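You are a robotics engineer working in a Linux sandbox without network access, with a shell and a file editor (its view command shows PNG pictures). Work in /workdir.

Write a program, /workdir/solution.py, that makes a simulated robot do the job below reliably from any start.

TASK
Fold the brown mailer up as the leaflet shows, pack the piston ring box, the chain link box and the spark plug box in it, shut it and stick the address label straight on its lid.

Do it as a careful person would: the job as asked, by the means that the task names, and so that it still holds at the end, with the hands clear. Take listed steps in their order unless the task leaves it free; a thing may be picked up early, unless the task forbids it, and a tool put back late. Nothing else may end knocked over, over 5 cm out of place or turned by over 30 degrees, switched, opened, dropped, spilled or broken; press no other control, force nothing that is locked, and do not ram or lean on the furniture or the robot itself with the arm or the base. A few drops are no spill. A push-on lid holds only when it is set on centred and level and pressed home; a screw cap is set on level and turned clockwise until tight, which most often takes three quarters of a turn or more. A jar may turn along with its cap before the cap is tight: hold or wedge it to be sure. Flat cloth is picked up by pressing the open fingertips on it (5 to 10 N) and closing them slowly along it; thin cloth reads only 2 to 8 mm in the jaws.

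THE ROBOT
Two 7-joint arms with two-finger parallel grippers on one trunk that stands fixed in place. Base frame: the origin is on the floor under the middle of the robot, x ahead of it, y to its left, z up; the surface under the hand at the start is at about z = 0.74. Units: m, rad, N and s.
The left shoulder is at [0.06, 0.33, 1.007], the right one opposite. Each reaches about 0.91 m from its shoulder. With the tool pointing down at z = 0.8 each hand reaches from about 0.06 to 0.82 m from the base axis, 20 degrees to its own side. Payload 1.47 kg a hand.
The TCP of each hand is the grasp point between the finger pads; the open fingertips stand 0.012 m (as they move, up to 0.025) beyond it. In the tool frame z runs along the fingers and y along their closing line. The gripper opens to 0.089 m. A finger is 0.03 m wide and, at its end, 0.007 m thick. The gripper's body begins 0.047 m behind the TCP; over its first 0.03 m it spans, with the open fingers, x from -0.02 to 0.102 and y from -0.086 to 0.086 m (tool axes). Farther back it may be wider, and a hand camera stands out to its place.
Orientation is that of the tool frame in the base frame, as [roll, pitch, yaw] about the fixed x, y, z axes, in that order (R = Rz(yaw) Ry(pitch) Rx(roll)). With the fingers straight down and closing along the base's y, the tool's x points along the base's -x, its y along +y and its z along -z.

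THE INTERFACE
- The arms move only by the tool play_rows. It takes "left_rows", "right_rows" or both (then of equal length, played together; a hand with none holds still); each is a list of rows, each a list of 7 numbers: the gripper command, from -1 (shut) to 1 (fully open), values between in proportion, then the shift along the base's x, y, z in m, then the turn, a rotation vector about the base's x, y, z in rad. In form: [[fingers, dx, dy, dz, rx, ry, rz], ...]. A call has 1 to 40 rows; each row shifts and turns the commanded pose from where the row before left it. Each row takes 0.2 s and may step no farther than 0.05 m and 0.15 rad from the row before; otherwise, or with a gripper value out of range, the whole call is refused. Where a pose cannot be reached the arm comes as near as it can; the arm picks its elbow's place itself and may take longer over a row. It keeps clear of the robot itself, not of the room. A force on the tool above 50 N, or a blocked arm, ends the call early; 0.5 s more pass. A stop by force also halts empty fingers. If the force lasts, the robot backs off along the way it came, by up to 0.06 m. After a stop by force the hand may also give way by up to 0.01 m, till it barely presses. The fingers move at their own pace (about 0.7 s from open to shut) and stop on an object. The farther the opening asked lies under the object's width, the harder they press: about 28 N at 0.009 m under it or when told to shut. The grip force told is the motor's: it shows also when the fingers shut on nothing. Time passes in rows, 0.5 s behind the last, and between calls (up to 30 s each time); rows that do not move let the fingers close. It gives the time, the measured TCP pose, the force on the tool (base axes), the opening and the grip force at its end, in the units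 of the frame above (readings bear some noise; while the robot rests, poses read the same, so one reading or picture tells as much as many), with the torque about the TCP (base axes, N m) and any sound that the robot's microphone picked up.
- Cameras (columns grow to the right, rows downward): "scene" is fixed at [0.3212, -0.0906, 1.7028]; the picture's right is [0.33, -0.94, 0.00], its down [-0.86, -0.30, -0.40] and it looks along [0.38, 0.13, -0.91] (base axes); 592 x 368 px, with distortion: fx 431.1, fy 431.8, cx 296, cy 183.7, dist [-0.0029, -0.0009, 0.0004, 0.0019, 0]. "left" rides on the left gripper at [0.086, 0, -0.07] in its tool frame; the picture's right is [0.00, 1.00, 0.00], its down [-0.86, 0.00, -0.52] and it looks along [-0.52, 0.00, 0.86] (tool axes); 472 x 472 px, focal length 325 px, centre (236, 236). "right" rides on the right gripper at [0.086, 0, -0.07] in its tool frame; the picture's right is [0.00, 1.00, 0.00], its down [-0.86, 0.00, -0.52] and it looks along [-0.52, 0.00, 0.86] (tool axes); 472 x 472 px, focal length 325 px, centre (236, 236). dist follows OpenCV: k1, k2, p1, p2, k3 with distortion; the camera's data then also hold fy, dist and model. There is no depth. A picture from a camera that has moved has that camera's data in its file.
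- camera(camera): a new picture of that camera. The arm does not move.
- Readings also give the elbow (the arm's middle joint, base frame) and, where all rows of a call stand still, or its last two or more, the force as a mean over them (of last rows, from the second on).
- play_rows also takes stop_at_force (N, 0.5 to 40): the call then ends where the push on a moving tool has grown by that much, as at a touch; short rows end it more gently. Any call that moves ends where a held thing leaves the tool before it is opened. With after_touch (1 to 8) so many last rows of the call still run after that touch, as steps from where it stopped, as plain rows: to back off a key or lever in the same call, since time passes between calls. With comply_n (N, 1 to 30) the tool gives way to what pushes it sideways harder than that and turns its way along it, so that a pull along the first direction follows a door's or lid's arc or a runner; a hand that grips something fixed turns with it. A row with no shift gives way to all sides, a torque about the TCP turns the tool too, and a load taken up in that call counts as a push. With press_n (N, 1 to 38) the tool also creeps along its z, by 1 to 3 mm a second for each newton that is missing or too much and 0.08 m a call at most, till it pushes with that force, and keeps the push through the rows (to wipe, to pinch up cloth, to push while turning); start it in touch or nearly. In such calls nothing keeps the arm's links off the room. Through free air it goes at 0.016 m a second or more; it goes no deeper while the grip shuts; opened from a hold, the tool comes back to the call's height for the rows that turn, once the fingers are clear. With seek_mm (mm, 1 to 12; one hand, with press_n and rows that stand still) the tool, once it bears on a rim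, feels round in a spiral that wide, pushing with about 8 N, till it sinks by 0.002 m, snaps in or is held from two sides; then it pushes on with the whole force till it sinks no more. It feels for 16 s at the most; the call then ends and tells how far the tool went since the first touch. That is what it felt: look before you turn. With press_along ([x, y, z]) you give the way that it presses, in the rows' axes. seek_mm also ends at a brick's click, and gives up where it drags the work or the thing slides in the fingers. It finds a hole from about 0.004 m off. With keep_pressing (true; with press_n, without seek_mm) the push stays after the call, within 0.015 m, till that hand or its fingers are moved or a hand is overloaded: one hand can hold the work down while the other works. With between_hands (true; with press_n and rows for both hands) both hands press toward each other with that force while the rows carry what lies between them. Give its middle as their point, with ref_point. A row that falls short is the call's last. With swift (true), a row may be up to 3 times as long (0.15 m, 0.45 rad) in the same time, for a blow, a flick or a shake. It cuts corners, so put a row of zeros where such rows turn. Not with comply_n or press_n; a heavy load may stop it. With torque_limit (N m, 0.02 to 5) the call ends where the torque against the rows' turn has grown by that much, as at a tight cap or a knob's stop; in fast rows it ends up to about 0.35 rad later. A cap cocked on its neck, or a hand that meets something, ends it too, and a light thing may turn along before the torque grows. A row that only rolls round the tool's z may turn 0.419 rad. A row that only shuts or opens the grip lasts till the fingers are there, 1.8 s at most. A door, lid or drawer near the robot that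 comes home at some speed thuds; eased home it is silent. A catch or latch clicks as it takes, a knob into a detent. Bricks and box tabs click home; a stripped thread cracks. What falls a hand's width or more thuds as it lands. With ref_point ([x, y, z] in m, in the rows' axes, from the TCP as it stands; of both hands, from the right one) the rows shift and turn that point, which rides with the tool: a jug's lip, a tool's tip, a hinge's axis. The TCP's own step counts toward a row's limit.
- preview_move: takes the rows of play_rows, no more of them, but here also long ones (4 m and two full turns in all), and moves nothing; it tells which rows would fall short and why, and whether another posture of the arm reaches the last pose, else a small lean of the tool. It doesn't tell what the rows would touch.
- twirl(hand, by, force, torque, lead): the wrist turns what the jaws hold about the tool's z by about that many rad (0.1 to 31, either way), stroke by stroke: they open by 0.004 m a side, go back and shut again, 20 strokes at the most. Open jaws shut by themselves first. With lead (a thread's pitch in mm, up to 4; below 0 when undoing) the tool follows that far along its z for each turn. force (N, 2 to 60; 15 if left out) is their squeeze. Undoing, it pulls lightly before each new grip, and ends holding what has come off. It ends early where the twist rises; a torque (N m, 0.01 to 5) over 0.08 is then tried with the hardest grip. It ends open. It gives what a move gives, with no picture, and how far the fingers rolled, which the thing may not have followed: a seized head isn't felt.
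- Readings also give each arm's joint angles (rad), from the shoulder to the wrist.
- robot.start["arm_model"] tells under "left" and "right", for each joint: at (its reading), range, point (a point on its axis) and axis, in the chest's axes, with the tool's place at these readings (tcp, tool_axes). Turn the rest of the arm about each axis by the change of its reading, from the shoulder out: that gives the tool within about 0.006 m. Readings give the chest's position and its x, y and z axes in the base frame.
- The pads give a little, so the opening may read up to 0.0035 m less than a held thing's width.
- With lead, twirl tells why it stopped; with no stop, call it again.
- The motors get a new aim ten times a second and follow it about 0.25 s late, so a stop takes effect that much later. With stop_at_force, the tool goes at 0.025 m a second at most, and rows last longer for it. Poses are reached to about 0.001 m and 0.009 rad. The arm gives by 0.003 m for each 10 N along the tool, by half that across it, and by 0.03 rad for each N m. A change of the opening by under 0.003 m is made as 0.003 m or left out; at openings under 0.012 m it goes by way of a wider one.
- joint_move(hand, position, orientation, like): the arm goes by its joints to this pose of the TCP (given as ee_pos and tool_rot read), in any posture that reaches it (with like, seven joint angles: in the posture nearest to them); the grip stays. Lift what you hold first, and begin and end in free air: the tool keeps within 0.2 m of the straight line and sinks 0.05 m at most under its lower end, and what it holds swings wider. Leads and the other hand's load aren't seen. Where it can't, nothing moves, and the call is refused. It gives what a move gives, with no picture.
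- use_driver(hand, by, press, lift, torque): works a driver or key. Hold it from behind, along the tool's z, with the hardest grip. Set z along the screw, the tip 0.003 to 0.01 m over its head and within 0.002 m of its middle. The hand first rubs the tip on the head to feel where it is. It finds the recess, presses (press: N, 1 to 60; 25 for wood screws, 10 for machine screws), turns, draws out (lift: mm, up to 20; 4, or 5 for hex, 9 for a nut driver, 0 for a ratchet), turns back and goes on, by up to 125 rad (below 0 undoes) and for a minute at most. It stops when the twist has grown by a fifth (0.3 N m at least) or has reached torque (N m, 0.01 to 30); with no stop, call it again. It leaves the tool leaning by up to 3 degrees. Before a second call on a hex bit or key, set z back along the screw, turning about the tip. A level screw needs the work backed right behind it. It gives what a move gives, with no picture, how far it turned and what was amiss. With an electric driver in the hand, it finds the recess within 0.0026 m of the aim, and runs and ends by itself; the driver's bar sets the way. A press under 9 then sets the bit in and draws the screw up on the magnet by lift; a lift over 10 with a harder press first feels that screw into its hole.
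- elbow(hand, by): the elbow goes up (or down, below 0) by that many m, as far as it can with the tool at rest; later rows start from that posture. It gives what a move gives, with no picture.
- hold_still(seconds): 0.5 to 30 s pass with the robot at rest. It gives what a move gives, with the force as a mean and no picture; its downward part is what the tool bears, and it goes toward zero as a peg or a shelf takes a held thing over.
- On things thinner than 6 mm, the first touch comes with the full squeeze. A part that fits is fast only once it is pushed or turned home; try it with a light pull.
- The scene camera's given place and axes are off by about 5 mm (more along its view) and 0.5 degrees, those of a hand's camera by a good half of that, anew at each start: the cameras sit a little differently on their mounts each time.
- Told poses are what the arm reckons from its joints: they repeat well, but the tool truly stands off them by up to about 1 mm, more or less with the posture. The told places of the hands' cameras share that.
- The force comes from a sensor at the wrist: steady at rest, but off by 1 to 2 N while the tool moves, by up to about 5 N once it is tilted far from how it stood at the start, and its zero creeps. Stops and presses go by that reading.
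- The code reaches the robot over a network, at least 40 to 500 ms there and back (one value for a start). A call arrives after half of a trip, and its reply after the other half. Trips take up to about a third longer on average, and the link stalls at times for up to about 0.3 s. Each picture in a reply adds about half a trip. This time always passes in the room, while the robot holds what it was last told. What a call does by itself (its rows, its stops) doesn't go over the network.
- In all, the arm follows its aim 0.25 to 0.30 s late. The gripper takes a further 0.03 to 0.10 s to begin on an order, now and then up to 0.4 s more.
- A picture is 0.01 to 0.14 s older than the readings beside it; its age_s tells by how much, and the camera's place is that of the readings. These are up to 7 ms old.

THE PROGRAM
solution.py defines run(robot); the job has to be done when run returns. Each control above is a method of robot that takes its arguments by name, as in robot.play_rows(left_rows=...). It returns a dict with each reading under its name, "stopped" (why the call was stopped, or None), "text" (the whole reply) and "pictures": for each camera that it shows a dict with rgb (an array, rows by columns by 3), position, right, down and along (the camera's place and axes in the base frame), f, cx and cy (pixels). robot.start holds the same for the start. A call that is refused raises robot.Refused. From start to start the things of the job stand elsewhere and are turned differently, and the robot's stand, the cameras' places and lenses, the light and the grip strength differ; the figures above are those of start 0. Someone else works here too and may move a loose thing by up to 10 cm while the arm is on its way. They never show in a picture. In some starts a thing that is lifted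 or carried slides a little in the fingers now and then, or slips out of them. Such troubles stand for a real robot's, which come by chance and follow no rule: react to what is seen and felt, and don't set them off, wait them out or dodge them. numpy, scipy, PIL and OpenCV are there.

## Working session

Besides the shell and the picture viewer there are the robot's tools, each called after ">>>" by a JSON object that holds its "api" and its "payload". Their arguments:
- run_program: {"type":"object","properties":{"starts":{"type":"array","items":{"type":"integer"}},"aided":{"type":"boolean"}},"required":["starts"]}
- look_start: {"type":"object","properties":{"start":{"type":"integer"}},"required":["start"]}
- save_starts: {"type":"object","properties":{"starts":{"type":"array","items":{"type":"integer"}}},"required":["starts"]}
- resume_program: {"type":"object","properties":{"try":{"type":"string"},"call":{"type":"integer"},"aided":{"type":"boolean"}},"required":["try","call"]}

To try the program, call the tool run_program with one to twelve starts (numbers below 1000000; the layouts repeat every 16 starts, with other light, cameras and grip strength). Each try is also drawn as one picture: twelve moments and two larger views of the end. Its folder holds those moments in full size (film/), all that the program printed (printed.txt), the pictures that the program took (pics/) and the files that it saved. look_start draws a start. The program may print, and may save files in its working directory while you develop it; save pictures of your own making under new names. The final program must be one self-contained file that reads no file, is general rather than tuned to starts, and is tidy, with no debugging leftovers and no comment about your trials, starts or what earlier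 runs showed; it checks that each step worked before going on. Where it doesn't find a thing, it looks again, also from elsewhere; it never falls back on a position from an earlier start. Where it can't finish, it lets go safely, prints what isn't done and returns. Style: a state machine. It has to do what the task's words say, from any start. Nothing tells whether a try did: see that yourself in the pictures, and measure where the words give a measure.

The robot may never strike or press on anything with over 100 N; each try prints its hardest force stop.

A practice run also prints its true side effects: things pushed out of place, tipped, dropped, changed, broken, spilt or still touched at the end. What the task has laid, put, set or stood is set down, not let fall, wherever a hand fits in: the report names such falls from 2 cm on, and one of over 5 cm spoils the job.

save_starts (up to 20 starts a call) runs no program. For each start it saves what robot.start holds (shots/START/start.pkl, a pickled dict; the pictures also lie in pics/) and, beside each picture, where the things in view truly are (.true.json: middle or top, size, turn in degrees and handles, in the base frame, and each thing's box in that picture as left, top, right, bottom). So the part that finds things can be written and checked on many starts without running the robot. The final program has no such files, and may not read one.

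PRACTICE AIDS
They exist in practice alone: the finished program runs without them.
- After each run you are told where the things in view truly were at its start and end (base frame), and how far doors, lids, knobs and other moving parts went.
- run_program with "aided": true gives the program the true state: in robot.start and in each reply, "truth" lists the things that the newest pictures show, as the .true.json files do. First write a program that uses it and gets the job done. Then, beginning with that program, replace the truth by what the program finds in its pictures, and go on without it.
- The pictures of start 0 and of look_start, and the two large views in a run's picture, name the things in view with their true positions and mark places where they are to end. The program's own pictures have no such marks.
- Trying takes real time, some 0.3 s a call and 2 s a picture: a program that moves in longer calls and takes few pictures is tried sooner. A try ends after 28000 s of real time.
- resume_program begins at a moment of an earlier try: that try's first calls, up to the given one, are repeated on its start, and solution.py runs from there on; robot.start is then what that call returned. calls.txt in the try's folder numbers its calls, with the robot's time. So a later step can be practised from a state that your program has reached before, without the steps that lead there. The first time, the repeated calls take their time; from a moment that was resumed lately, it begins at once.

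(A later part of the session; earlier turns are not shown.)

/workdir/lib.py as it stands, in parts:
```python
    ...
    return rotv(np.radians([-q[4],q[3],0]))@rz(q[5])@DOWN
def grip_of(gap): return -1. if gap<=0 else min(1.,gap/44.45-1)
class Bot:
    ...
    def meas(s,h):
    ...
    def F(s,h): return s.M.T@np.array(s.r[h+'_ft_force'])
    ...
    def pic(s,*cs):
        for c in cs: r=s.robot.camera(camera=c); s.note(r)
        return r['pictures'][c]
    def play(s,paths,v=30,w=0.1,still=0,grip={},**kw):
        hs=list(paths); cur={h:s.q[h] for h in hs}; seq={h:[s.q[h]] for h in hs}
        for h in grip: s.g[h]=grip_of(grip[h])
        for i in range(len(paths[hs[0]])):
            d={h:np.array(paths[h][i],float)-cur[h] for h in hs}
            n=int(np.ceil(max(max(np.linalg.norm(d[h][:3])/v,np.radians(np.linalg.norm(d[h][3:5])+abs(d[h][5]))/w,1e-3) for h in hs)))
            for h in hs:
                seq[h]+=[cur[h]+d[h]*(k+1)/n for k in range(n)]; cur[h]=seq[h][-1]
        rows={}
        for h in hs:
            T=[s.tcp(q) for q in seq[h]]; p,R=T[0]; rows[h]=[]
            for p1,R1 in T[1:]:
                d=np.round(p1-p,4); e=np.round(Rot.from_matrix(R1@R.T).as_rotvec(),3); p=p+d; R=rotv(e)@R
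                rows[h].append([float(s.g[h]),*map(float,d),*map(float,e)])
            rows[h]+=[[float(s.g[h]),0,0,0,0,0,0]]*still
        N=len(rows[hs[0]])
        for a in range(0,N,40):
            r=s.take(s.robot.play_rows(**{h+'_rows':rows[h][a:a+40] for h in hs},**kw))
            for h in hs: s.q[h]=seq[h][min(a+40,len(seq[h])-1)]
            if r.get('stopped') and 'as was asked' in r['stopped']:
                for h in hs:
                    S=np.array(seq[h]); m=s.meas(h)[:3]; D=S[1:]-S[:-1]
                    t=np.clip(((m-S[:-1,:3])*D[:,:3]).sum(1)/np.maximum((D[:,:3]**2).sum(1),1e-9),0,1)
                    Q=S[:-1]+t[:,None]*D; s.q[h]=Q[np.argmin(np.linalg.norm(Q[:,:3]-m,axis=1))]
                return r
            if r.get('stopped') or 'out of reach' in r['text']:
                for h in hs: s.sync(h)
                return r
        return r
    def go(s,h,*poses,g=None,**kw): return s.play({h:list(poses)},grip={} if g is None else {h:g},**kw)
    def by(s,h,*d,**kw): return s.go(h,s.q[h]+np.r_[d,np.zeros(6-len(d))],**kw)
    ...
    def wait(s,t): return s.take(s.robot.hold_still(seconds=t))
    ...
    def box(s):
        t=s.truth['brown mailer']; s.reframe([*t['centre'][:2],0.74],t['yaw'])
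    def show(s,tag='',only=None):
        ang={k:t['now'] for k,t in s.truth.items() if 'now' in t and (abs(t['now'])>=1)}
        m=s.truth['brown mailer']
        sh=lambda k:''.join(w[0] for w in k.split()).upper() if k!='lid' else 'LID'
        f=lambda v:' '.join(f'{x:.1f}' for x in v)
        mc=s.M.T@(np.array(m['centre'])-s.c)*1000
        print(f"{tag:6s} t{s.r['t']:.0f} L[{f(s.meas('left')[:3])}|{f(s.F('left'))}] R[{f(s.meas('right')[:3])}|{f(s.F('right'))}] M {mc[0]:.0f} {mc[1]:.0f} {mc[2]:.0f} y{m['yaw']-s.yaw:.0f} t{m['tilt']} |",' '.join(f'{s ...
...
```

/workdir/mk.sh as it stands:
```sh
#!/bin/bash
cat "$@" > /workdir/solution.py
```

```bash
cd /workdir; python3 - <<'EOF'
s=open('lib.py').read()
s=s.replace("def grip_of(gap)","""def short(gap):
    \"\"\"how far the fingertips stand behind the shut tip at this opening (mm)\"\"\"
    q=np.arccos((max(gap,1.6)/2-9.0)/55.0)
    return 55.0*np.sin(np.arccos(-8.2/55))-55.0*np.sin(q)
def grip_of(gap)""")
s=s.replace("""            for h in hs:
                seq[h]+=""","""            for h in hs:
                if gaps: gs[h]+=[grip_of(gaps[i])]*n
                seq[h]+=""").replace("still=0,grip={},**kw):\n","still=0,grip={},gaps=None,**kw):\n        gs={h:[] for h in paths}\n")
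s=s.replace("rows[h].append([float(s.g[h]),","s.g[h]=gs[h][len(rows[h])] if gaps else s.g[h]\n                rows[h].append([float(s.g[h]),")
open('lib.py','w').write(s)
EOF
cat > e.py <<'EOF'
def run(robot):
    b=Bot(robot); b.box(); print(short(0),short(88.9),short(80))
    b.play({'left':[[-250,0,250,0,0,180]],'right':[[200,-100,250,0,0,270]]},grip={'left':0,'right':89},w=0.14)
    b.pic('scene')
    def ang(*ns): return [b.truth[n]['now'] if n in b.truth else None for n in ns]
    def pinch(h,E,u,L,az,names,down=6,th_end=45,rate=3.0,n=6):
        b.box(); E=np.array([*E,0.]); u=np.array([*u,0.])
        def pose(c2,tilt,gap):
            t=np.radians(tilt); d=-u*np.cos(t)+np.array([0,0,np.sin(t)]); up=u*np.sin(t)+np.array([0,0,np.cos(t)])
            p=E+u*c2[0]+[0,0,c2[1]]+d*(gap/2+4)-up*short(gap)
            return [*p,*(u[:2]*tilt),az]
        G=88.9; c=G-2+4
        b.go(h,pose((c,120),-2,G),pose((c,8),-2,G),g=89,w=0.14)
        b.go(h,pose((c,3-down),0,G),v=4,still=1); b.show('down')
        G-=6; c-=3
        b.go(h,pose((c,3-down),0,G),gaps=[G],still=2); b.show('nip'); print(b.r[h+'_finger_gap'],b.r[h+'_finger_force'])
        P=[];Gs=[]
        for k in range(1,n+1):
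            th=np.radians(th_end*k/n); G-=rate; e=np.array([L-L*np.cos(th),L*np.sin(th)])
            tilt=np.degrees(np.arcsin((e[1]-3)/(G+4)))+2; c=e[0]+(G+4)*np.cos(np.radians(tilt))
            P.append(pose((c,3-down),tilt,G)); Gs.append(G)
        b.go(h,*P[:n//2],gaps=Gs[:n//2],w=0.14); b.show('half'); print(b.r[h+'_finger_gap'],b.r[h+'_finger_force'])
        b.go(h,*P[n//2:],gaps=Gs[n//2:],w=0.14); b.show('end'); print(b.r[h+'_finger_gap'],b.r[h+'_finger_force'])
        b.pic(h,'scene')
        b.by(h,0,0,1,g=89,still=2); b.by(h,0,0,100); b.show('rel')
    pinch('right',(222,0),(-1,0),61,270,['right inner wall'])
    b.go('right',[200,-100,200,0,0,270],[200,-100,200,0,0,0],w=0.14)
    pinch('right',(45,-116.5),(0,1),62.5,0,['front wall'],down=8)
EOF
./mk.sh lib.py e.py
```

```text
(no output)
```

>>> {"api": "run_program", "payload": {"starts": [14], "aided": true}}

```text
start 14: the program ran to its end; ended at 37 s after 21 calls; force stops 0; side effects: none; picture: runs/014_start14/film.png
truly, at the start (base frame, m): brown mailer middle [0.528, 0.063, 0.741], turned -91.0 degrees; piston ring box middle [0.742, 0.257, 0.748], turned -129.0 degrees; brown mailer inside top [0.532, 0.062, 0.743], turned -91.0 degrees; chain link box middle [0.659, 0.275, 0.748], turned -154.0 degrees; spark plug box middle [0.634, 0.371, 0.75], turned 124.0 degrees; address label middle [0.582, -0.234, 0.815], turned -118.0 degrees; brown mailer right front ear middle [0.442, -0.047, 0.741], turned to -0.0 degrees (shut 90.0, open 0.0); brown mailer right wall top middle [0.525, -0.095, 0.741], turned to 0.0 degrees (shut 90.0, open 0.0); brown mailer right inner wall middle [0.525, -0.129, 0.741], turned to 0.0 degrees (shut 90.0, open 0.0); brown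 mailer right outer wall middle [0.526, -0.06, 0.741], turned to -0.0 degrees (shut 90.0, open 0.0); new camshaft middle [0.43, 0.676, 0.768], turned -90.0 degrees; brown mailer right back ear middle [0.61, -0.05, 0.741], turned to 0.0 degrees (shut 90.0, open 0.0); brown mailer front wall middle [0.443, 0.064, 0.741], turned to 0.0 degrees (shut 90.0, open 0.0); label feeder middle [0.625, -0.257, 0.777], turned -118.0 degrees; new cylinder barrel middle [0.44, 0.528, 0.778], turned -90.0 degrees; dowel block middle [0.43, 0.757, 0.749], turned -90.0 degrees
truly, at the end (base frame, m): brown mailer middle [0.527, 0.064, 0.741], turned -91.0 degrees; piston ring box middle [0.742, 0.257, 0.748], turned -129.0 degrees; brown mailer inside top [0.531, 0.064, 0.743], turned -91.0 degrees; chain link box middle [0.659, 0.275, 0.748], turned -154.0 degrees; spark plug box middle [0.634, 0.371, 0.75], turned 124.0 degrees; address label middle [0.582, -0.234, 0.815], turned -118.0 degrees; brown mailer front wall middle [0.441, 0.066, 0.742], turned to 0.2 degrees (shut 90.0, open 0.0); brown mailer right front ear middle [0.44, -0.045, 0.742], turned to 0.2 degrees (shut 90.0, open 0.0); brown mailer right outer wall middle [0.524, -0.058, 0.742], turned to 0.0 degrees (shut 90.0, open 0.0); brown mailer right wall top middle [0.523, -0.093, 0.742], turned to 0.2 degrees (shut 90.0, open 0.0); brown mailer back wall middle [0.612, 0.062, 0.741], turned to -0.0 degrees (shut 90.0, open 0.0); brown mailer left front ear middle [0.445, 0.177, 0.742], turned to 0.3 degrees (shut 90.0, open 0.0); brown mailer right inner wall middle [0.523, -0.127, 0.742], turned to -0.0 degrees (shut 90.0, open 0.0); brown mailer left outer wall middle [0.529, 0.187, 0.742], turned to 0.0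 degrees (shut 90.0, open 0.0); brown mailer left wall top middle [0.53, 0.221, 0.742], turned to 0.0 degrees (shut 90.0, open 0.0); brown mailer left back ear middle [0.613, 0.174, 0.742], turned to 0.0 degrees (shut 90.0, open 0.0)
truly, parts that move: brown mailer right front ear turns from 90 (shut) to 0 (open) degrees: -0 at the start, -0 to 0.2 on the way, 0.2 at the end; brown mailer right wall top turns from 90 (shut) to 0 (open) degrees: 0 at the start, 0 to 0.5 on the way, 0.2 at the end; brown mailer right inner wall turns from 90 (shut) to 0 (open) degrees: 0 at the start, -0.1 to 0.4 on the way, -0 at the end; brown mailer right outer wall turns from 90 (shut) to 0 (open) degrees: -0 at the start, -0 to 0.1 on the way, 0 at the end; brown mailer right back ear turns from 90 (shut) to 0 (open) degrees: 0 at the start, 0 to 0.1 on the way, 0.1 at the end; brown mailer front wall turns from 90 (shut) to 0 (open) degrees: 0 at the start, 0 to 0.2 on the way, 0.2 at the end; brown mailer left inner wall turns from 90 (shut) to 0 (open) degrees: 0 at the start, 0 to 0 on the way, -0 at the end; brown mailer left wall top turns from 90 (shut) to 0 (open) degrees: 0 at the start, 0 to 0 on the way, 0 at the end
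0.0 12.334162536960555 8.954025362996184
down   t8 L[-249.8 -0.3 249.7|0.0 -0.3 0.1] R[177.1 1.0 -11.4|-1.2 -1.6 5.5] M 0 0 1 y0 t0 | 
nip    t10 L[-249.7 -0.2 249.8|0.0 -0.1 0.2] R[178.4 1.9 -8.6|0.5 -0.9 6.4] M 0 0 1 y0 t0 | 
0.0844 6.1
   STOPPED stopped in row 3 (right hand): the held thing left the tool; the commanded pose is now the measured one
half   t12 L[-249.6 -0.1 249.7|0.0 -0.2 0.0] R[180.8 1.5 6.7|0.6 0.0 1.3] M 0 -1 1 y1 t0 | 
0.0733 0.1
end    t13 L[-249.7 -0.2 249.6|-0.1 -0.4 0.2] R[180.3 0.7 16.3|-0.0 0.1 3.3] M 9 -3 1 y1 t0 | 
0.0659 0.0
rel    t16 L[-249.6 -0.1 249.6|0.1 -0.3 0.2] R[181.4 -0.2 115.3|0.2 -0.1 -0.6] M 0 -2 2 y0 t0 | 
down   t29 L[-249.7 1.7 249.8|0.1 0.0 -0.2] R[44.2 -71.2 -11.5|2.2 -1.3 10.6] M -1 1 1 y0 t0 | 
   STOPPED stopped in row 3 (right hand): the held thing left the tool; the commanded pose is now the measured one
nip    t31 L[-249.7 1.8 249.7|0.2 -0.2 -0.1] R[42.9 -70.6 -8.7|-0.1 -0.9 1.8] M -2 5 1 y0 t0 | 
0.0833 0.5
   STOPPED stopped in row 3 (right hand): the held thing left the tool; the commanded pose is now the measured one
half   t32 L[-249.7 1.8 249.1|-0.0 0.1 -0.9] R[44.4 -71.4 2.7|-0.3 0.4 0.4] M -0 3 1 y0 t0 | 
0.0744 0.1
end    t34 L[-249.6 1.9 249.5|0.3 0.2 -0.2] R[43.6 -75.4 16.7|-0.7 1.2 3.9] M -1 -8 1 y-1 t0 | 
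0.0659 0.6
rel    t36 L[-249.6 1.9 249.7|0.1 -0.1 -0.2] R[44.4 -76.9 115.2|-0.3 -0.2 -0.1] M -1 1 1 y0 t0 |
```

```bash
cd /workdir
cat > e.py <<'EOF'
def run(robot):
    b=Bot(robot); b.box()
    b.play({'left':[[-250,0,250,0,0,180],[30,35,150,-25,25,180],[30,35,12,-25,25,180]],'right':[[200,-100,250,0,0,270],[40,-140,150,10,0,270],[40,-136,5,0,0,270]]},grip={'left':0,'right':0},w=0.14)
    b.pic('scene')
    b.go('left',[30,31,-9,-25,25,180],v=3,still=2); b.show('press')
    FW=lambda:b.truth['front wall']['now']
    def lift(at,push):
        b.go('right',at(-120,5)); b.go('right',at(-120,-1.0),v=2); e=-116.5+push
        b.go('right',at(e,-1.5),v=3,still=2); b.show('in')
        t0=0
        for t1 in [10,20,35,50]:
            b.go('right',*[at(e+62*(1-np.cos(t))-6*np.sin(t),62*np.sin(t)) for t in np.radians(np.linspace(t0,t1,4)[1:])],v=6,still=1); b.show(f'{t1}'); t0=t1
            if FW()<3: break
        b.by('right',0,-20,10,v=8,still=2); b.show('rel')
    lift(lambda y,z:[40,y-15,z,0,0,270],11)
    b.go('right',[100,-130,150,0,0,270],[100,-130,150,0,0,0],w=0.14)
    if FW()<10:
        b.by('right',0,0,0,g=89,still=3)
        def at(y,z,l=6):
            a=np.radians(l); return [40,y+44.4*np.cos(a)+12.3*np.sin(a),z+48.4*np.sin(a)-12.3*np.cos(a),0,-l,0]
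        b.go('right',at(-120,40)); lift(at,11); b.by('right',0,-20,80); b.by('right',0,0,0,g=0,still=3)
    if FW()<10: return
    b.go('right',[40,-135,40,0,-35,0],v=8,still=2)
    b.go('right',[40,-130,4,0,-35,0],[40,-105,4,0,-35,0],v=8,still=2); b.show('under')
    b.go('left',[30,31,30,-25,25,180],[-45,35,30,-35,10,180],[-45,33,-3,-35,10,180],v=8)
    def at(th,r=42):
        t=np.radians(th); l=max(-35,min(0,-35+(th-50))); a=np.radians(l)
        return [45,-52-r*np.cos(t)-1.5*np.sin(t)-6*np.cos(a),1.5+r*np.sin(t)-1.5*np.cos(t)+6*np.sin(a),0,l,0]
    th0=20
    for th in (70,90,110,130,150):
        b.go('right',*[at(t) for t in np.linspace(th0,th,8)],v=5,still=3); b.show(f'th{th}')
        th0=max(20,th-70)
        b.go('right',*[at(t) for t in np.linspace(th,th0,8)],v=8,still=3); b.show('rel')
        if th==90: b.wait(10); b.show('wait')
    b.wait(20); b.show('wait')
EOF
./mk.sh lib.py e.py
```

```text
(no output)
```

>>> {"api": "run_program", "payload": {"starts": [14], "aided": true}}

```text
start 14: the program ran to its end; ended at 44 s after 20 calls; force stops 0; side effects: parcel is still touched; picture: runs/015_start14/film.png
truly, at the start (base frame, m): brown mailer middle [0.528, 0.063, 0.741], turned -91.0 degrees; piston ring box middle [0.742, 0.257, 0.748], turned -129.0 degrees; brown mailer inside top [0.532, 0.062, 0.743], turned -91.0 degrees; chain link box middle [0.659, 0.275, 0.748], turned -154.0 degrees; spark plug box middle [0.634, 0.371, 0.75], turned 124.0 degrees; address label middle [0.582, -0.234, 0.815], turned -118.0 degrees; brown mailer right front ear middle [0.442, -0.047, 0.741], turned to -0.0 degrees (shut 90.0, open 0.0); brown mailer right wall top middle [0.525, -0.095, 0.741], turned to 0.0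 degrees (shut 90.0, open 0.0); brown mailer right inner wall middle [0.525, -0.129, 0.741], turned to 0.0 degrees (shut 90.0, open 0.0); brown mailer right outer wall middle [0.526, -0.06, 0.741], turned to -0.0 degrees (shut 90.0, open 0.0); new camshaft middle [0.43, 0.676, 0.768], turned -90.0 degrees; brown mailer right back ear middle [0.61, -0.05, 0.741], turned to 0.0 degrees (shut 90.0, open 0.0); brown mailer front wall middle [0.443, 0.064, 0.741], turned to 0.0 degrees (shut 90.0, open 0.0); label feeder middle [0.625, -0.257, 0.777], turned -118.0 degrees; new cylinder barrel middle [0.44, 0.528, 0.778], turned -90.0 degrees; dowel block middle [0.43, 0.757, 0.749], turned -90.0 degrees
truly, at the end (base frame, m): brown mailer middle [0.532, 0.061, 0.741], turned -91.0 degrees; piston ring box middle [0.742, 0.257, 0.748], turned -129.0 degrees; brown mailer inside top [0.536, 0.061, 0.743], turned -91.0 degrees; chain link box middle [0.659, 0.275, 0.748], turned -154.0 degrees; spark plug box middle [0.634, 0.371, 0.75], turned 124.0 degrees; address label middle [0.582, -0.234, 0.815], turned -118.0 degrees; brown mailer back wall middle [0.618, 0.06, 0.741], turned to 0.0 degrees (shut 90.0, open 0.0); brown mailer right back ear middle [0.615, -0.051, 0.742], turned to 0.0 degrees (shut 90.0, open 0.0); brown mailer right outer wall middle [0.531, -0.061, 0.742], turned to 0.7 degrees (shut 90.0, open 0.0); brown mailer lid middle [0.702, 0.059, 0.742], turned to -0.0 degrees (shut 90.0, open 0.0); brown mailer front wall middle [0.447, 0.062, 0.742], turned to -0.0 degrees (shut 90.0, open 0.0); brown mailer left back ear middle [0.618, 0.171, 0.742], turned to 0.0 degrees (shut 90.0, open 0.0); brown mailer right wall top middle [0.53, -0.096,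 0.742], turned to -0.0 degrees (shut 90.0, open 0.0); brown mailer right front ear middle [0.447, -0.049, 0.742], turned to 0.0 degrees (shut 90.0, open 0.0); brown mailer left outer wall middle [0.534, 0.184, 0.742], turned to 0.0 degrees (shut 90.0, open 0.0); brown mailer right lid wing middle [0.701, -0.044, 0.742], turned to 0.0 degrees (shut 90.0, open 0.0)
truly, parts that move: brown mailer right front ear turns from 90 (shut) to 0 (open) degrees: -0 at the start, -0 to -0 on the way, 0 at the end; brown mailer right wall top turns from 90 (shut) to 0 (open) degrees: 0 at the start, 0 to 0 on the way, -0 at the end; brown mailer right inner wall turns from 90 (shut) to 0 (open) degrees: 0 at the start, 0 to 0 on the way, 0 at the end; brown mailer right outer wall turns from 90 (shut) to 0 (open) degrees: -0 at the start, -0 to 0.7 on the way, 0.7 at the end; brown mailer right back ear turns from 90 (shut) to 0 (open) degrees: 0 at the start, 0 to 0 on the way, 0 at the end; brown mailer front wall turns from 90 (shut) to 0 (open) degrees: 0 at the start, 0 to 8.2 on the way, -0 at the end; brown mailer back wall turns from 90 (shut) to 0 (open) degrees: -0 at the start, -0 to 0.1 on the way, 0 at the end; brown mailer lid turns from 90 (shut) to 0 (open) degrees: -0 at the start, -0 to -0 on the way, -0 at the end
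press  t10 L[30.0 34.9 8.4|-6.7 -6.8 29.1] R[40.4 -136.7 5.2|0.0 0.0 -0.1] M 1 0 1 y0 t0 | 
in     t14 L[30.7 38.1 8.6|-3.7 -1.4 27.5] R[39.0 -129.4 -0.4|2.1 -13.1 7.3] M 1 3 1 y0 t0 | 
10     t15 L[30.7 39.3 8.4|-3.1 -0.2 26.9] R[39.9 -127.6 7.7|0.3 -8.6 -1.3] M 2 4 1 y0 t0 | FW=7
20     t17 L[30.8 39.5 8.4|-2.7 0.1 26.7] R[39.7 -119.2 21.8|-0.1 0.1 0.0] M 2 4 1 y0 t0 | 
rel    t18 L[30.8 39.5 8.4|-2.8 0.4 26.8] R[39.9 -138.7 31.8|-0.1 0.3 -0.2] M 2 4 1 y0 t0 | 
in     t35 L[31.0 39.5 8.4|-2.4 0.6 26.4] R[39.0 -67.0 -8.2|1.9 -10.0 5.1] M 2 4 1 y0 t0 | 
10     t37 L[31.0 39.6 8.4|-2.4 0.7 26.6] R[39.0 -66.0 1.2|-0.3 -6.8 -1.1] M 2 4 1 y0 t0 | FW=8
20     t38 L[31.0 39.6 8.4|-2.5 0.6 26.6] R[39.5 -58.7 14.0|-0.2 0.2 -0.1] M 2 4 1 y0 t0 | 
rel    t40 L[31.0 39.6 8.4|-2.4 0.6 26.9] R[39.9 -78.7 24.1|-0.2 0.1 -0.1] M 2 4 1 y0 t0 |
```

```bash
cd /workdir; cat > e.py <<'EOF'
def run(robot):
    b=Bot(robot); b.box()
    b.play({'left':[[-250,0,250,0,0,180],[30,35,150,-25,25,180],[30,35,12,-25,25,180]],'right':[[200,-100,250,0,0,270],[40,-140,150,10,0,270],[40,-136,5,0,0,270]]},grip={'left':0,'right':0},w=0.14)
    b.pic('scene')
    b.go('left',[30,28,-9,-25,25,180],v=3,still=2)
    FW=lambda:b.truth['front wall']['now']
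    def line(tag):
        m=b.meas('right'); F=b.F('right'); print(tag,'y %.1f z %.1f lean %.1f | F %.1f %.1f | FW %.1f edge z %.1f'%(m[1],m[2],m[4],F[1],F[2],FW(),62.5*np.sin(np.radians(FW()))), b.truth['brown mailer']['tilt'], b.truth['front wall']['centre'][2])
    def lift(at,push,steps,v):
        b.go('right',at(-122,5)); b.go('right',at(-122,-1.0),v=2); e=-116.5+push
        b.go('right',at(e,-1.5),v=3,still=2); line(f'in {push} {v}')
        t0=0
        for t1 in steps:
            b.go('right',*[at(e+62*(1-np.cos(t)),62*np.sin(t)) for t in np.radians(np.linspace(t0,t1,3)[1:])],v=v); line(f'  {t1}'); t0=t1
            if FW()<1 and t1>6: break
        b.by('right',0,-25,10,v=8,still=2); line('rel')
        return FW()>10
    at=lambda y,z:[40,y-15,z,0,0,270]
    ok=lift(at,14,[3,5,7,9,10,11,12,13,14,15,16,18,20,25,35,45],6) or lift(at,14,[40],30) or lift(at,22,[12,25,40],30) or lift(lambda y,z:[40,y-15,z+1.3,0,5,270],18,[12,25,40],10)
EOF
./mk.sh lib.py e.py
```

```text
(no output)
```

>>> {"api": "run_program", "payload": {"starts": [14], "aided": true}}

```text
start 14: the program ran to its end; ended at 33 s after 23 calls; force stops 0; side effects: parcel is still touched; picture: runs/016_start14/film.png
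truly, at the start (base frame, m): brown mailer middle [0.528, 0.063, 0.741], turned -91.0 degrees; piston ring box middle [0.742, 0.257, 0.748], turned -129.0 degrees; brown mailer inside top [0.532, 0.062, 0.743], turned -91.0 degrees; chain link box middle [0.659, 0.275, 0.748], turned -154.0 degrees; spark plug box middle [0.634, 0.371, 0.75], turned 124.0 degrees; address label middle [0.582, -0.234, 0.815], turned -118.0 degrees; brown mailer right front ear middle [0.442, -0.047, 0.741], turned to -0.0 degrees (shut 90.0, open 0.0); brown mailer right wall top middle [0.525, -0.095, 0.741], turned to 0.0 degrees (shut 90.0, open 0.0); brown mailer right inner wall middle [0.525, -0.129, 0.741], turned to 0.0 degrees (shut 90.0, open 0.0); brown mailer right outer wall middle [0.526, -0.06, 0.741], turned to -0.0 degrees (shut 90.0, open 0.0); new camshaft middle [0.43, 0.676, 0.768], turned -90.0 degrees; brown mailer right back ear middle [0.61, -0.05, 0.741], turned to 0.0 degrees (shut 90.0, open 0.0); brown mailer front wall middle [0.443, 0.064, 0.741], turned to 0.0 degrees (shut 90.0, open 0.0); label feeder middle [0.625, -0.257, 0.777], turned -118.0 degrees; new cylinder barrel middle [0.44, 0.528, 0.778], turned -90.0 degrees; dowel block middle [0.43, 0.757, 0.749], turned -90.0 degrees
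truly, at the end (base frame, m): brown mailer middle [0.533, 0.062, 0.741], turned -91.0 degrees; piston ring box middle [0.742, 0.257, 0.748], turned -129.0 degrees; brown mailer inside top [0.537, 0.062, 0.743], turned -91.0 degrees; chain link box middle [0.659, 0.275, 0.748], turned -154.0 degrees; spark plug box middle [0.634, 0.371, 0.75], turned 124.0 degrees; address label middle [0.582, -0.234, 0.815], turned -118.0 degrees; brown mailer back wall middle [0.619, 0.061, 0.742], turned to 0.1 degrees (shut 90.0, open 0.0); brown mailer front wall middle [0.45, 0.063, 0.752], turned to 18.7 degrees (shut 90.0, open 0.0); brown mailer right back ear middle [0.617, -0.05, 0.742], turned to 0.2 degrees (shut 90.0, open 0.0); brown mailer right front ear middle [0.45, -0.049, 0.751], turned to 0.1 degrees (shut 90.0, open 0.0); brown mailer right outer wall middle [0.532, -0.061, 0.742], turned to 0.1 degrees (shut 90.0, open 0.0); brown mailer lid middle [0.703, 0.06, 0.742], turned to -0.1 degrees (shut 90.0, open 0.0); brown mailer left back ear middle [0.619, 0.172, 0.742], turned to 0.0 degrees (shut 90.0, open 0.0); brown mailer right wall top middle [0.532, -0.096, 0.742], turned to -0.0 degrees (shut 90.0, open 0.0); brown mailer left outer wall middle [0.535, 0.184, 0.742], turned to 0.2 degrees (shut 90.0, open 0.0); brown mailer right lid wing middle [0.702, -0.043, 0.742], turned to -0.0 degrees (shut 90.0, open 0.0)
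truly, parts that move: brown mailer right front ear turns from 90 (shut) to 0 (open) degrees: -0 at the start, -0 to 0.1 on the way, 0.1 at the end; brown mailer right wall top turns from 90 (shut) to 0 (open) degrees: 0 at the start, 0 to 0 on the way, -0 at the end; brown mailer right inner wall turns from 90 (shut) to 0 (open) degrees: 0 at the start, 0 to 0 on the way, 0 at the end; brown mailer right outer wall turns from 90 (shut) to 0 (open) degrees: -0 at the start, -0 to 0.2 on the way, 0.1 at the end; brown mailer right back ear turns from 90 (shut) to 0 (open) degrees: 0 at the start, 0 to 0.2 on the way, 0.2 at the end; brown mailer front wall turns from 90 (shut) to 0 (open) degrees: 0 at the start, 0 to 46.8 on the way, 18.7 at the end; brown mailer back wall turns from 90 (shut) to 0 (open) degrees: -0 at the start, -0 to 0.1 on the way, 0.1 at the end; brown mailer lid turns from 90 (shut) to 0 (open) degrees: -0 at the start, -0.1 to -0 on the way, -0.1 at the end
in 14 6 y -128.8 z -0.3 lean 1.0 | F -17.2 9.1 | FW -0.0 edge z -0.0 0 0.741
  3 y -127.9 z 0.0 lean 1.2 | F -14.0 1.4 | FW 0.0 edge z 0.0 0 0.742
  5 y -127.5 z 1.6 lean 1.2 | F -12.5 -0.6 | FW 1.6 edge z 1.7 0 0.742
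  7 y -127.3 z 3.6 lean 1.2 | F -12.5 -0.7 | FW 3.4 edge z 3.7 0 0.743
  9 y -127.1 z 5.5 lean 1.2 | F -12.5 -0.8 | FW 5.1 edge z 5.6 0 0.744
  10 y -126.7 z 6.5 lean 1.2 | F -12.4 -0.9 | FW 6.0 edge z 6.5 0 0.745
  11 y -126.6 z 7.4 lean 1.3 | F -13.0 -0.9 | FW 6.9 edge z 7.5 0 0.745
  12 y -126.6 z 7.8 lean 1.3 | F -13.0 -0.8 | FW 7.5 edge z 8.2 0 0.746
  13 y -126.3 z 9.8 lean 1.3 | F -13.0 -0.9 | FW 9.1 edge z 9.9 0 0.746
  14 y -126.1 z 10.5 lean 1.3 | F -13.2 -1.0 | FW 9.7 edge z 10.5 0 0.747
  15 y -125.7 z 11.4 lean 1.3 | F -13.3 -1.0 | FW 10.5 edge z 11.4 0 0.747
  16 y -125.7 z 12.3 lean 1.3 | F -13.2 -1.0 | FW 11.5 edge z 12.5 0 0.748
  18 y -125.0 z 14.7 lean 1.3 | F -12.9 -0.9 | FW 13.6 edge z 14.7 0 0.749
  20 y -124.3 z 16.8 lean 1.4 | F -14.3 -0.7 | FW 15.6 edge z 16.8 0 0.75
  25 y -122.6 z 21.8 lean 1.4 | F -15.6 0.9 | FW 20.3 edge z 21.7 0 0.752
  35 y -116.6 z 34.1 lean 1.2 | F -15.5 5.0 | FW 32.9 edge z 33.9 0 0.758
  45 y -107.2 z 45.7 lean 0.8 | F -14.2 9.4 | FW 46.8 edge z 45.6 0 0.764
rel y -124.7 z 54.5 lean 0.1 | F 0.2 0.0 | FW 18.7 edge z 20.0 0 0.752
```

```bash
cd /workdir && ls && cat lib.py && cat e.py && cat mk.sh last.sh geo.py mont.py && ls runs
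```

```text
e.py
geo.py
last.sh
lib.py
mk.sh
mont.py
pics
runs
shots
solution.py
start0
tmp
import numpy as np
from scipy.spatial.transform import Rotation as Rot
np.set_printoptions(precision=4,suppress=True,linewidth=200)
def unit(v): v=np.array(v,float); return v/np.linalg.norm(v)
def rotv(v): return Rot.from_rotvec(v).as_matrix()
def rz(deg): return rotv([0,0,np.radians(deg)])
def rx(deg): return rotv([np.radians(deg),0,0])
def ry(deg): return rotv([0,np.radians(deg),0])
TIP=24.5
DOWN=np.diag([1.,-1,-1])
def axes(q):
    """q = x,y,z (mm, tip), lean toward x, lean toward y (deg; where the wrist goes), camera azimuth (deg)"""
    return rotv(np.radians([-q[4],q[3],0]))@rz(q[5])@DOWN
def short(gap):
    """how far the fingertips stand behind the shut tip at this opening (mm)"""
    q=np.arccos((max(gap,1.6)/2-9.0)/55.0)
    return 55.0*np.sin(np.arccos(-8.2/55))-55.0*np.sin(q)
def grip_of(gap): return -1. if gap<=0 else min(1.,gap/44.45-1)
class Bot:
    def __init__(s,robot):
        s.robot=robot; s.r=robot.start; s.q={}; s.g={}
        s.truth={}; s.note(s.r); s.c=np.zeros(3); s.yaw=0.; s.M=np.eye(3)
        for h in('left','right'):
            s.sync(h); gap=s.r[h+'_finger_gap']; s.g[h]=-1 if gap<0.006 else min(1,gap/0.0445-1)
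    def note(s,r):
        for t in r.get('truth') or []: s.truth[t['name'].replace('brown mailer ','')]=t
    def meas(s,h):
        p=np.array(s.r[h+'_ee_pos']); R=Rot.from_euler('xyz',s.r[h+'_tool_rot']).as_matrix()
        sg=1 if h=='left' else -1
        tip=s.M.T@((p-s.c)*1000+R[:,2]*TIP); R=s.M.T@R
        u=-R[:,2]; n=np.hypot(u[0],u[1]); lean=np.degrees(np.arctan2(n,u[2]))*u[:2]/max(n,1e-9)
        x=rotv(np.radians([-lean[1],lean[0],0])).T@R[:,0]; az=np.degrees(np.arctan2(x[1],x[0]))
        if h in s.q: ref=s.q[h][5]
        else: ref=np.degrees(np.arctan2(p[1]-0.33*sg,p[0]-0.06)+sg*s.r[h+'_joint angles'][6])-s.yaw
        return np.r_[tip,lean,ref+(az-ref+180)%360-180]
    def sync(s,h): s.q[h]=s.meas(h)
    def tcp(s,q):
        R=s.M@axes(q); return s.c+s.M@(np.array(q[:3])/1000)-R[:,2]*TIP/1000,R
    def F(s,h): return s.M.T@np.array(s.r[h+'_ft_force'])
    def take(s,r):
        s.r=r; s.note(r)
        if r.get('stopped') and 'as was asked' not in r['stopped']: print('   STOPPED',r['stopped'][:150])
        for l in r['text'].split('\n'):
            if 'reach' in l or 'sound' in l or 'click' in l: print('   !!',l[:200])
        return r
    def pic(s,*cs):
        for c in cs: r=s.robot.camera(camera=c); s.note(r)
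        return r['pictures'][c]
    def play(s,paths,v=30,w=0.1,still=0,grip={},gaps=None,**kw):
        gs={h:[] for h in paths}
        hs=list(paths); cur={h:s.q[h] for h in hs}; seq={h:[s.q[h]] for h in hs}
        for h in grip: s.g[h]=grip_of(grip[h])
        for i in range(len(paths[hs[0]])):
            d={h:np.array(paths[h][i],float)-cur[h] for h in hs}
            n=int(np.ceil(max(max(np.linalg.norm(d[h][:3])/v,np.radians(np.linalg.norm(d[h][3:5])+abs(d[h][5]))/w,1e-3) for h in hs)))
            for h in hs:
                if gaps: gs[h]+=[grip_of(gaps[i])]*n
                seq[h]+=[cur[h]+d[h]*(k+1)/n for k in range(n)]; cur[h]=seq[h][-1]
        rows={}
        for h in hs:
            T=[s.tcp(q) for q in seq[h]]; p,R=T[0]; rows[h]=[]
            for p1,R1 in T[1:]:
                d=np.round(p1-p,4); e=np.round(Rot.from_matrix(R1@R.T).as_rotvec(),3); p=p+d; R=rotv(e)@R
                s.g[h]=gs[h][len(rows[h])] if gaps else s.g[h]
                rows[h].append([float(s.g[h]),*map(float,d),*map(float,e)])
            rows[h]+=[[float(s.g[h]),0,0,0,0,0,0]]*still
        N=len(rows[hs[0]])
        for a in range(0,N,40):
            r=s.take(s.robot.play_rows(**{h+'_rows':rows[h][a:a+40] for h in hs},**kw))
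            for h in hs: s.q[h]=seq[h][min(a+40,len(seq[h])-1)]
            if r.get('stopped') and 'as was asked' in r['stopped']:
                for h in hs:
                    S=np.array(seq[h]); m=s.meas(h)[:3]; D=S[1:]-S[:-1]
                    t=np.clip(((m-S[:-1,:3])*D[:,:3]).sum(1)/np.maximum((D[:,:3]**2).sum(1),1e-9),0,1)
                    Q=S[:-1]+t[:,None]*D; s.q[h]=Q[np.argmin(np.linalg.norm(Q[:,:3]-m,axis=1))]
                return r
            if r.get('stopped') or 'out of reach' in r['text']:
                for h in hs: s.sync(h)
                return r
        return r
    def go(s,h,*poses,g=None,**kw): return s.play({h:list(poses)},grip={} if g is None else {h:g},**kw)
    def by(s,h,*d,**kw): return s.go(h,s.q[h]+np.r_[d,np.zeros(6-len(d))],**kw)
    def press(s,h,n,rows=6,**kw):
        r=s.take(s.robot.play_rows(**{h+'_rows':[[float(s.g[h]),0,0,0,0,0,0]]*rows},press_n=n,**kw)); s.sync(h); return r
    def wait(s,t): return s.take(s.robot.hold_still(seconds=t))
    def reframe(s,c,yaw):
        M=rz(yaw); c=np.array(c,float)
        for h in s.q:
            q=s.q[h]; s.q[h]=np.r_[M.T@(s.M@q[:3]+(s.c-c)*1000),(M.T@s.M)[:2,:2]@q[3:5],q[5]+s.yaw-yaw]
        s.c,s.yaw,s.M=c,yaw,M
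    def box(s):
        t=s.truth['brown mailer']; s.reframe([*t['centre'][:2],0.74],t['yaw'])
    def show(s,tag='',only=None):
        ang={k:t['now'] for k,t in s.truth.items() if 'now' in t and (abs(t['now'])>=1)}
        m=s.truth['brown mailer']
        sh=lambda k:''.join(w[0] for w in k.split()).upper() if k!='lid' else 'LID'
        f=lambda v:' '.join(f'{x:.1f}' for x in v)
        mc=s.M.T@(np.array(m['centre'])-s.c)*1000
        print(f"{tag:6s} t{s.r['t']:.0f} L[{f(s.meas('left')[:3])}|{f(s.F('left'))}] R[{f(s.meas('right')[:3])}|{f(s.F('right'))}] M {mc[0]:.0f} {mc[1]:.0f} {mc[2]:.0f} y{m['yaw']-s.yaw:.0f} t{m['tilt']} |",' '.join(f'{sh(k)}={a:.0f}' for k,a in sorted(ang.items())))
# camera azimuths in the mailer frame (mailer yaw -90): 90 = away from robot, 180 = left, 0 = right;
# toward the robot: 270 for the right hand, -90 for the left hand
def run(robot):
    b=Bot(robot); b.box()
    b.play({'left':[[-250,0,250,0,0,180],[30,35,150,-25,25,180],[30,35,12,-25,25,180]],'right':[[200,-100,250,0,0,270],[40,-140,150,10,0,270],[40,-136,5,0,0,270]]},grip={'left':0,'right':0},w=0.14)
    b.pic('scene')
    b.go('left',[30,28,-9,-25,25,180],v=3,still=2)
    FW=lambda:b.truth['front wall']['now']
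    def line(tag):
        m=b.meas('right'); F=b.F('right'); print(tag,'y %.1f z %.1f lean %.1f | F %.1f %.1f | FW %.1f edge z %.1f'%(m[1],m[2],m[4],F[1],F[2],FW(),62.5*np.sin(np.radians(FW()))), b.truth['brown mailer']['tilt'], b.truth['front wall']['centre'][2])
    def lift(at,push,steps,v):
        b.go('right',at(-122,5)); b.go('right',at(-122,-1.0),v=2); e=-116.5+push
        b.go('right',at(e,-1.5),v=3,still=2); line(f'in {push} {v}')
        t0=0
        for t1 in steps:
            b.go('right',*[at(e+62*(1-np.cos(t)),62*np.sin(t)) for t in np.radians(np.linspace(t0,t1,3)[1:])],v=v); line(f'  {t1}'); t0=t1
            if FW()<1 and t1>6: break
        b.by('right',0,-25,10,v=8,still=2); line('rel')
        return FW()>10
    at=lambda y,z:[40,y-15,z,0,0,270]
    ok=lift(at,14,[3,5,7,9,10,11,12,13,14,15,16,18,20,25,35,45],6) or lift(at,14,[40],30) or lift(at,22,[12,25,40],30) or lift(lambda y,z:[40,y-15,z+1.3,0,5,270],18,[12,25,40],10)
#!/bin/bash
cat "$@" > /workdir/solution.py
#!/bin/bash
d=$(ls -dt /workdir/runs/*/ | head -1); echo $d; grep -v '^\.$' $d/printed.txt | grep -v '^$' | tail -${1:-100}
import numpy as np, cv2, json, pickle
def project(cam,P):
    d=np.asarray(P,float)-np.array(cam['position'])
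    z=d@np.array(cam['along']); x=(d@np.array(cam['right']))/z; y=(d@np.array(cam['down']))/z
    if cam.get('dist') is not None:
        k1,k2,p1,p2,k3=cam['dist']; r2=x*x+y*y; s=1+r2*(k1+r2*(k2+r2*k3))
        x,y=x*s+2*p1*x*y+p2*(r2+2*x*x), y*s+p1*(r2+2*y*y)+2*p2*x*y
    return np.stack([cam['f']*x+cam['cx'],cam.get('fy',cam['f'])*y+cam['cy']],-1),z
def load(path):
    cam=json.load(open(path.replace('.png','.json'))); cam['rgb']=cv2.imread(path)[:,:,::-1].copy(); return cam
def ortho(cam,o,u,v,nu,nv,step):
    a,b=np.meshgrid(np.arange(nu)*step,np.arange(nv)*step)
    P=np.array(o)+a[...,None]*np.array(u)+b[...,None]*np.array(v)
    uv,z=project(cam,P); uv[z<=0]=-1
    uv=(uv-0.5).astype(np.float32)
    return cv2.remap(cam['rgb'],uv[...,0],uv[...,1],cv2.INTER_CUBIC)
import sys, cv2, numpy as np
def mont(files,out,cols=3,scale=1.0,label=True):
    ims=[cv2.imread(f) for f in files]
    h=max(i.shape[0] for i in ims); w=max(i.shape[1] for i in ims)
    o=[]
    for f,i in zip(files,ims):
        c=np.zeros((h,w,3),np.uint8); c[:i.shape[0],:i.shape[1]]=i
        if scale!=1: c=cv2.resize(c,None,fx=scale,fy=scale,interpolation=cv2.INTER_CUBIC if scale>1 else cv2.INTER_AREA)
        if label: cv2.putText(c,f.split('/')[-1][:-4],(4,14),cv2.FONT_HERSHEY_SIMPLEX,0.5,(0,255,255),1)
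        o.append(c)
    while len(o)%cols: o.append(np.zeros_like(o[0]))
    cv2.imwrite(out,np.vstack([np.hstack(o[i:i+cols]) for i in range(0,len(o),cols)]))
if __name__=='__main__':
    mont(sys.argv[4:],sys.argv[1],int(sys.argv[2]),float(sys.argv[3]))
002_start0
003_start15
004_start15
005_start14
006_start14
007_start14
008_start14
009_start14
010_start13
011_start15
012_start14
013_start14
014_start14
015_start14
016_start14
```

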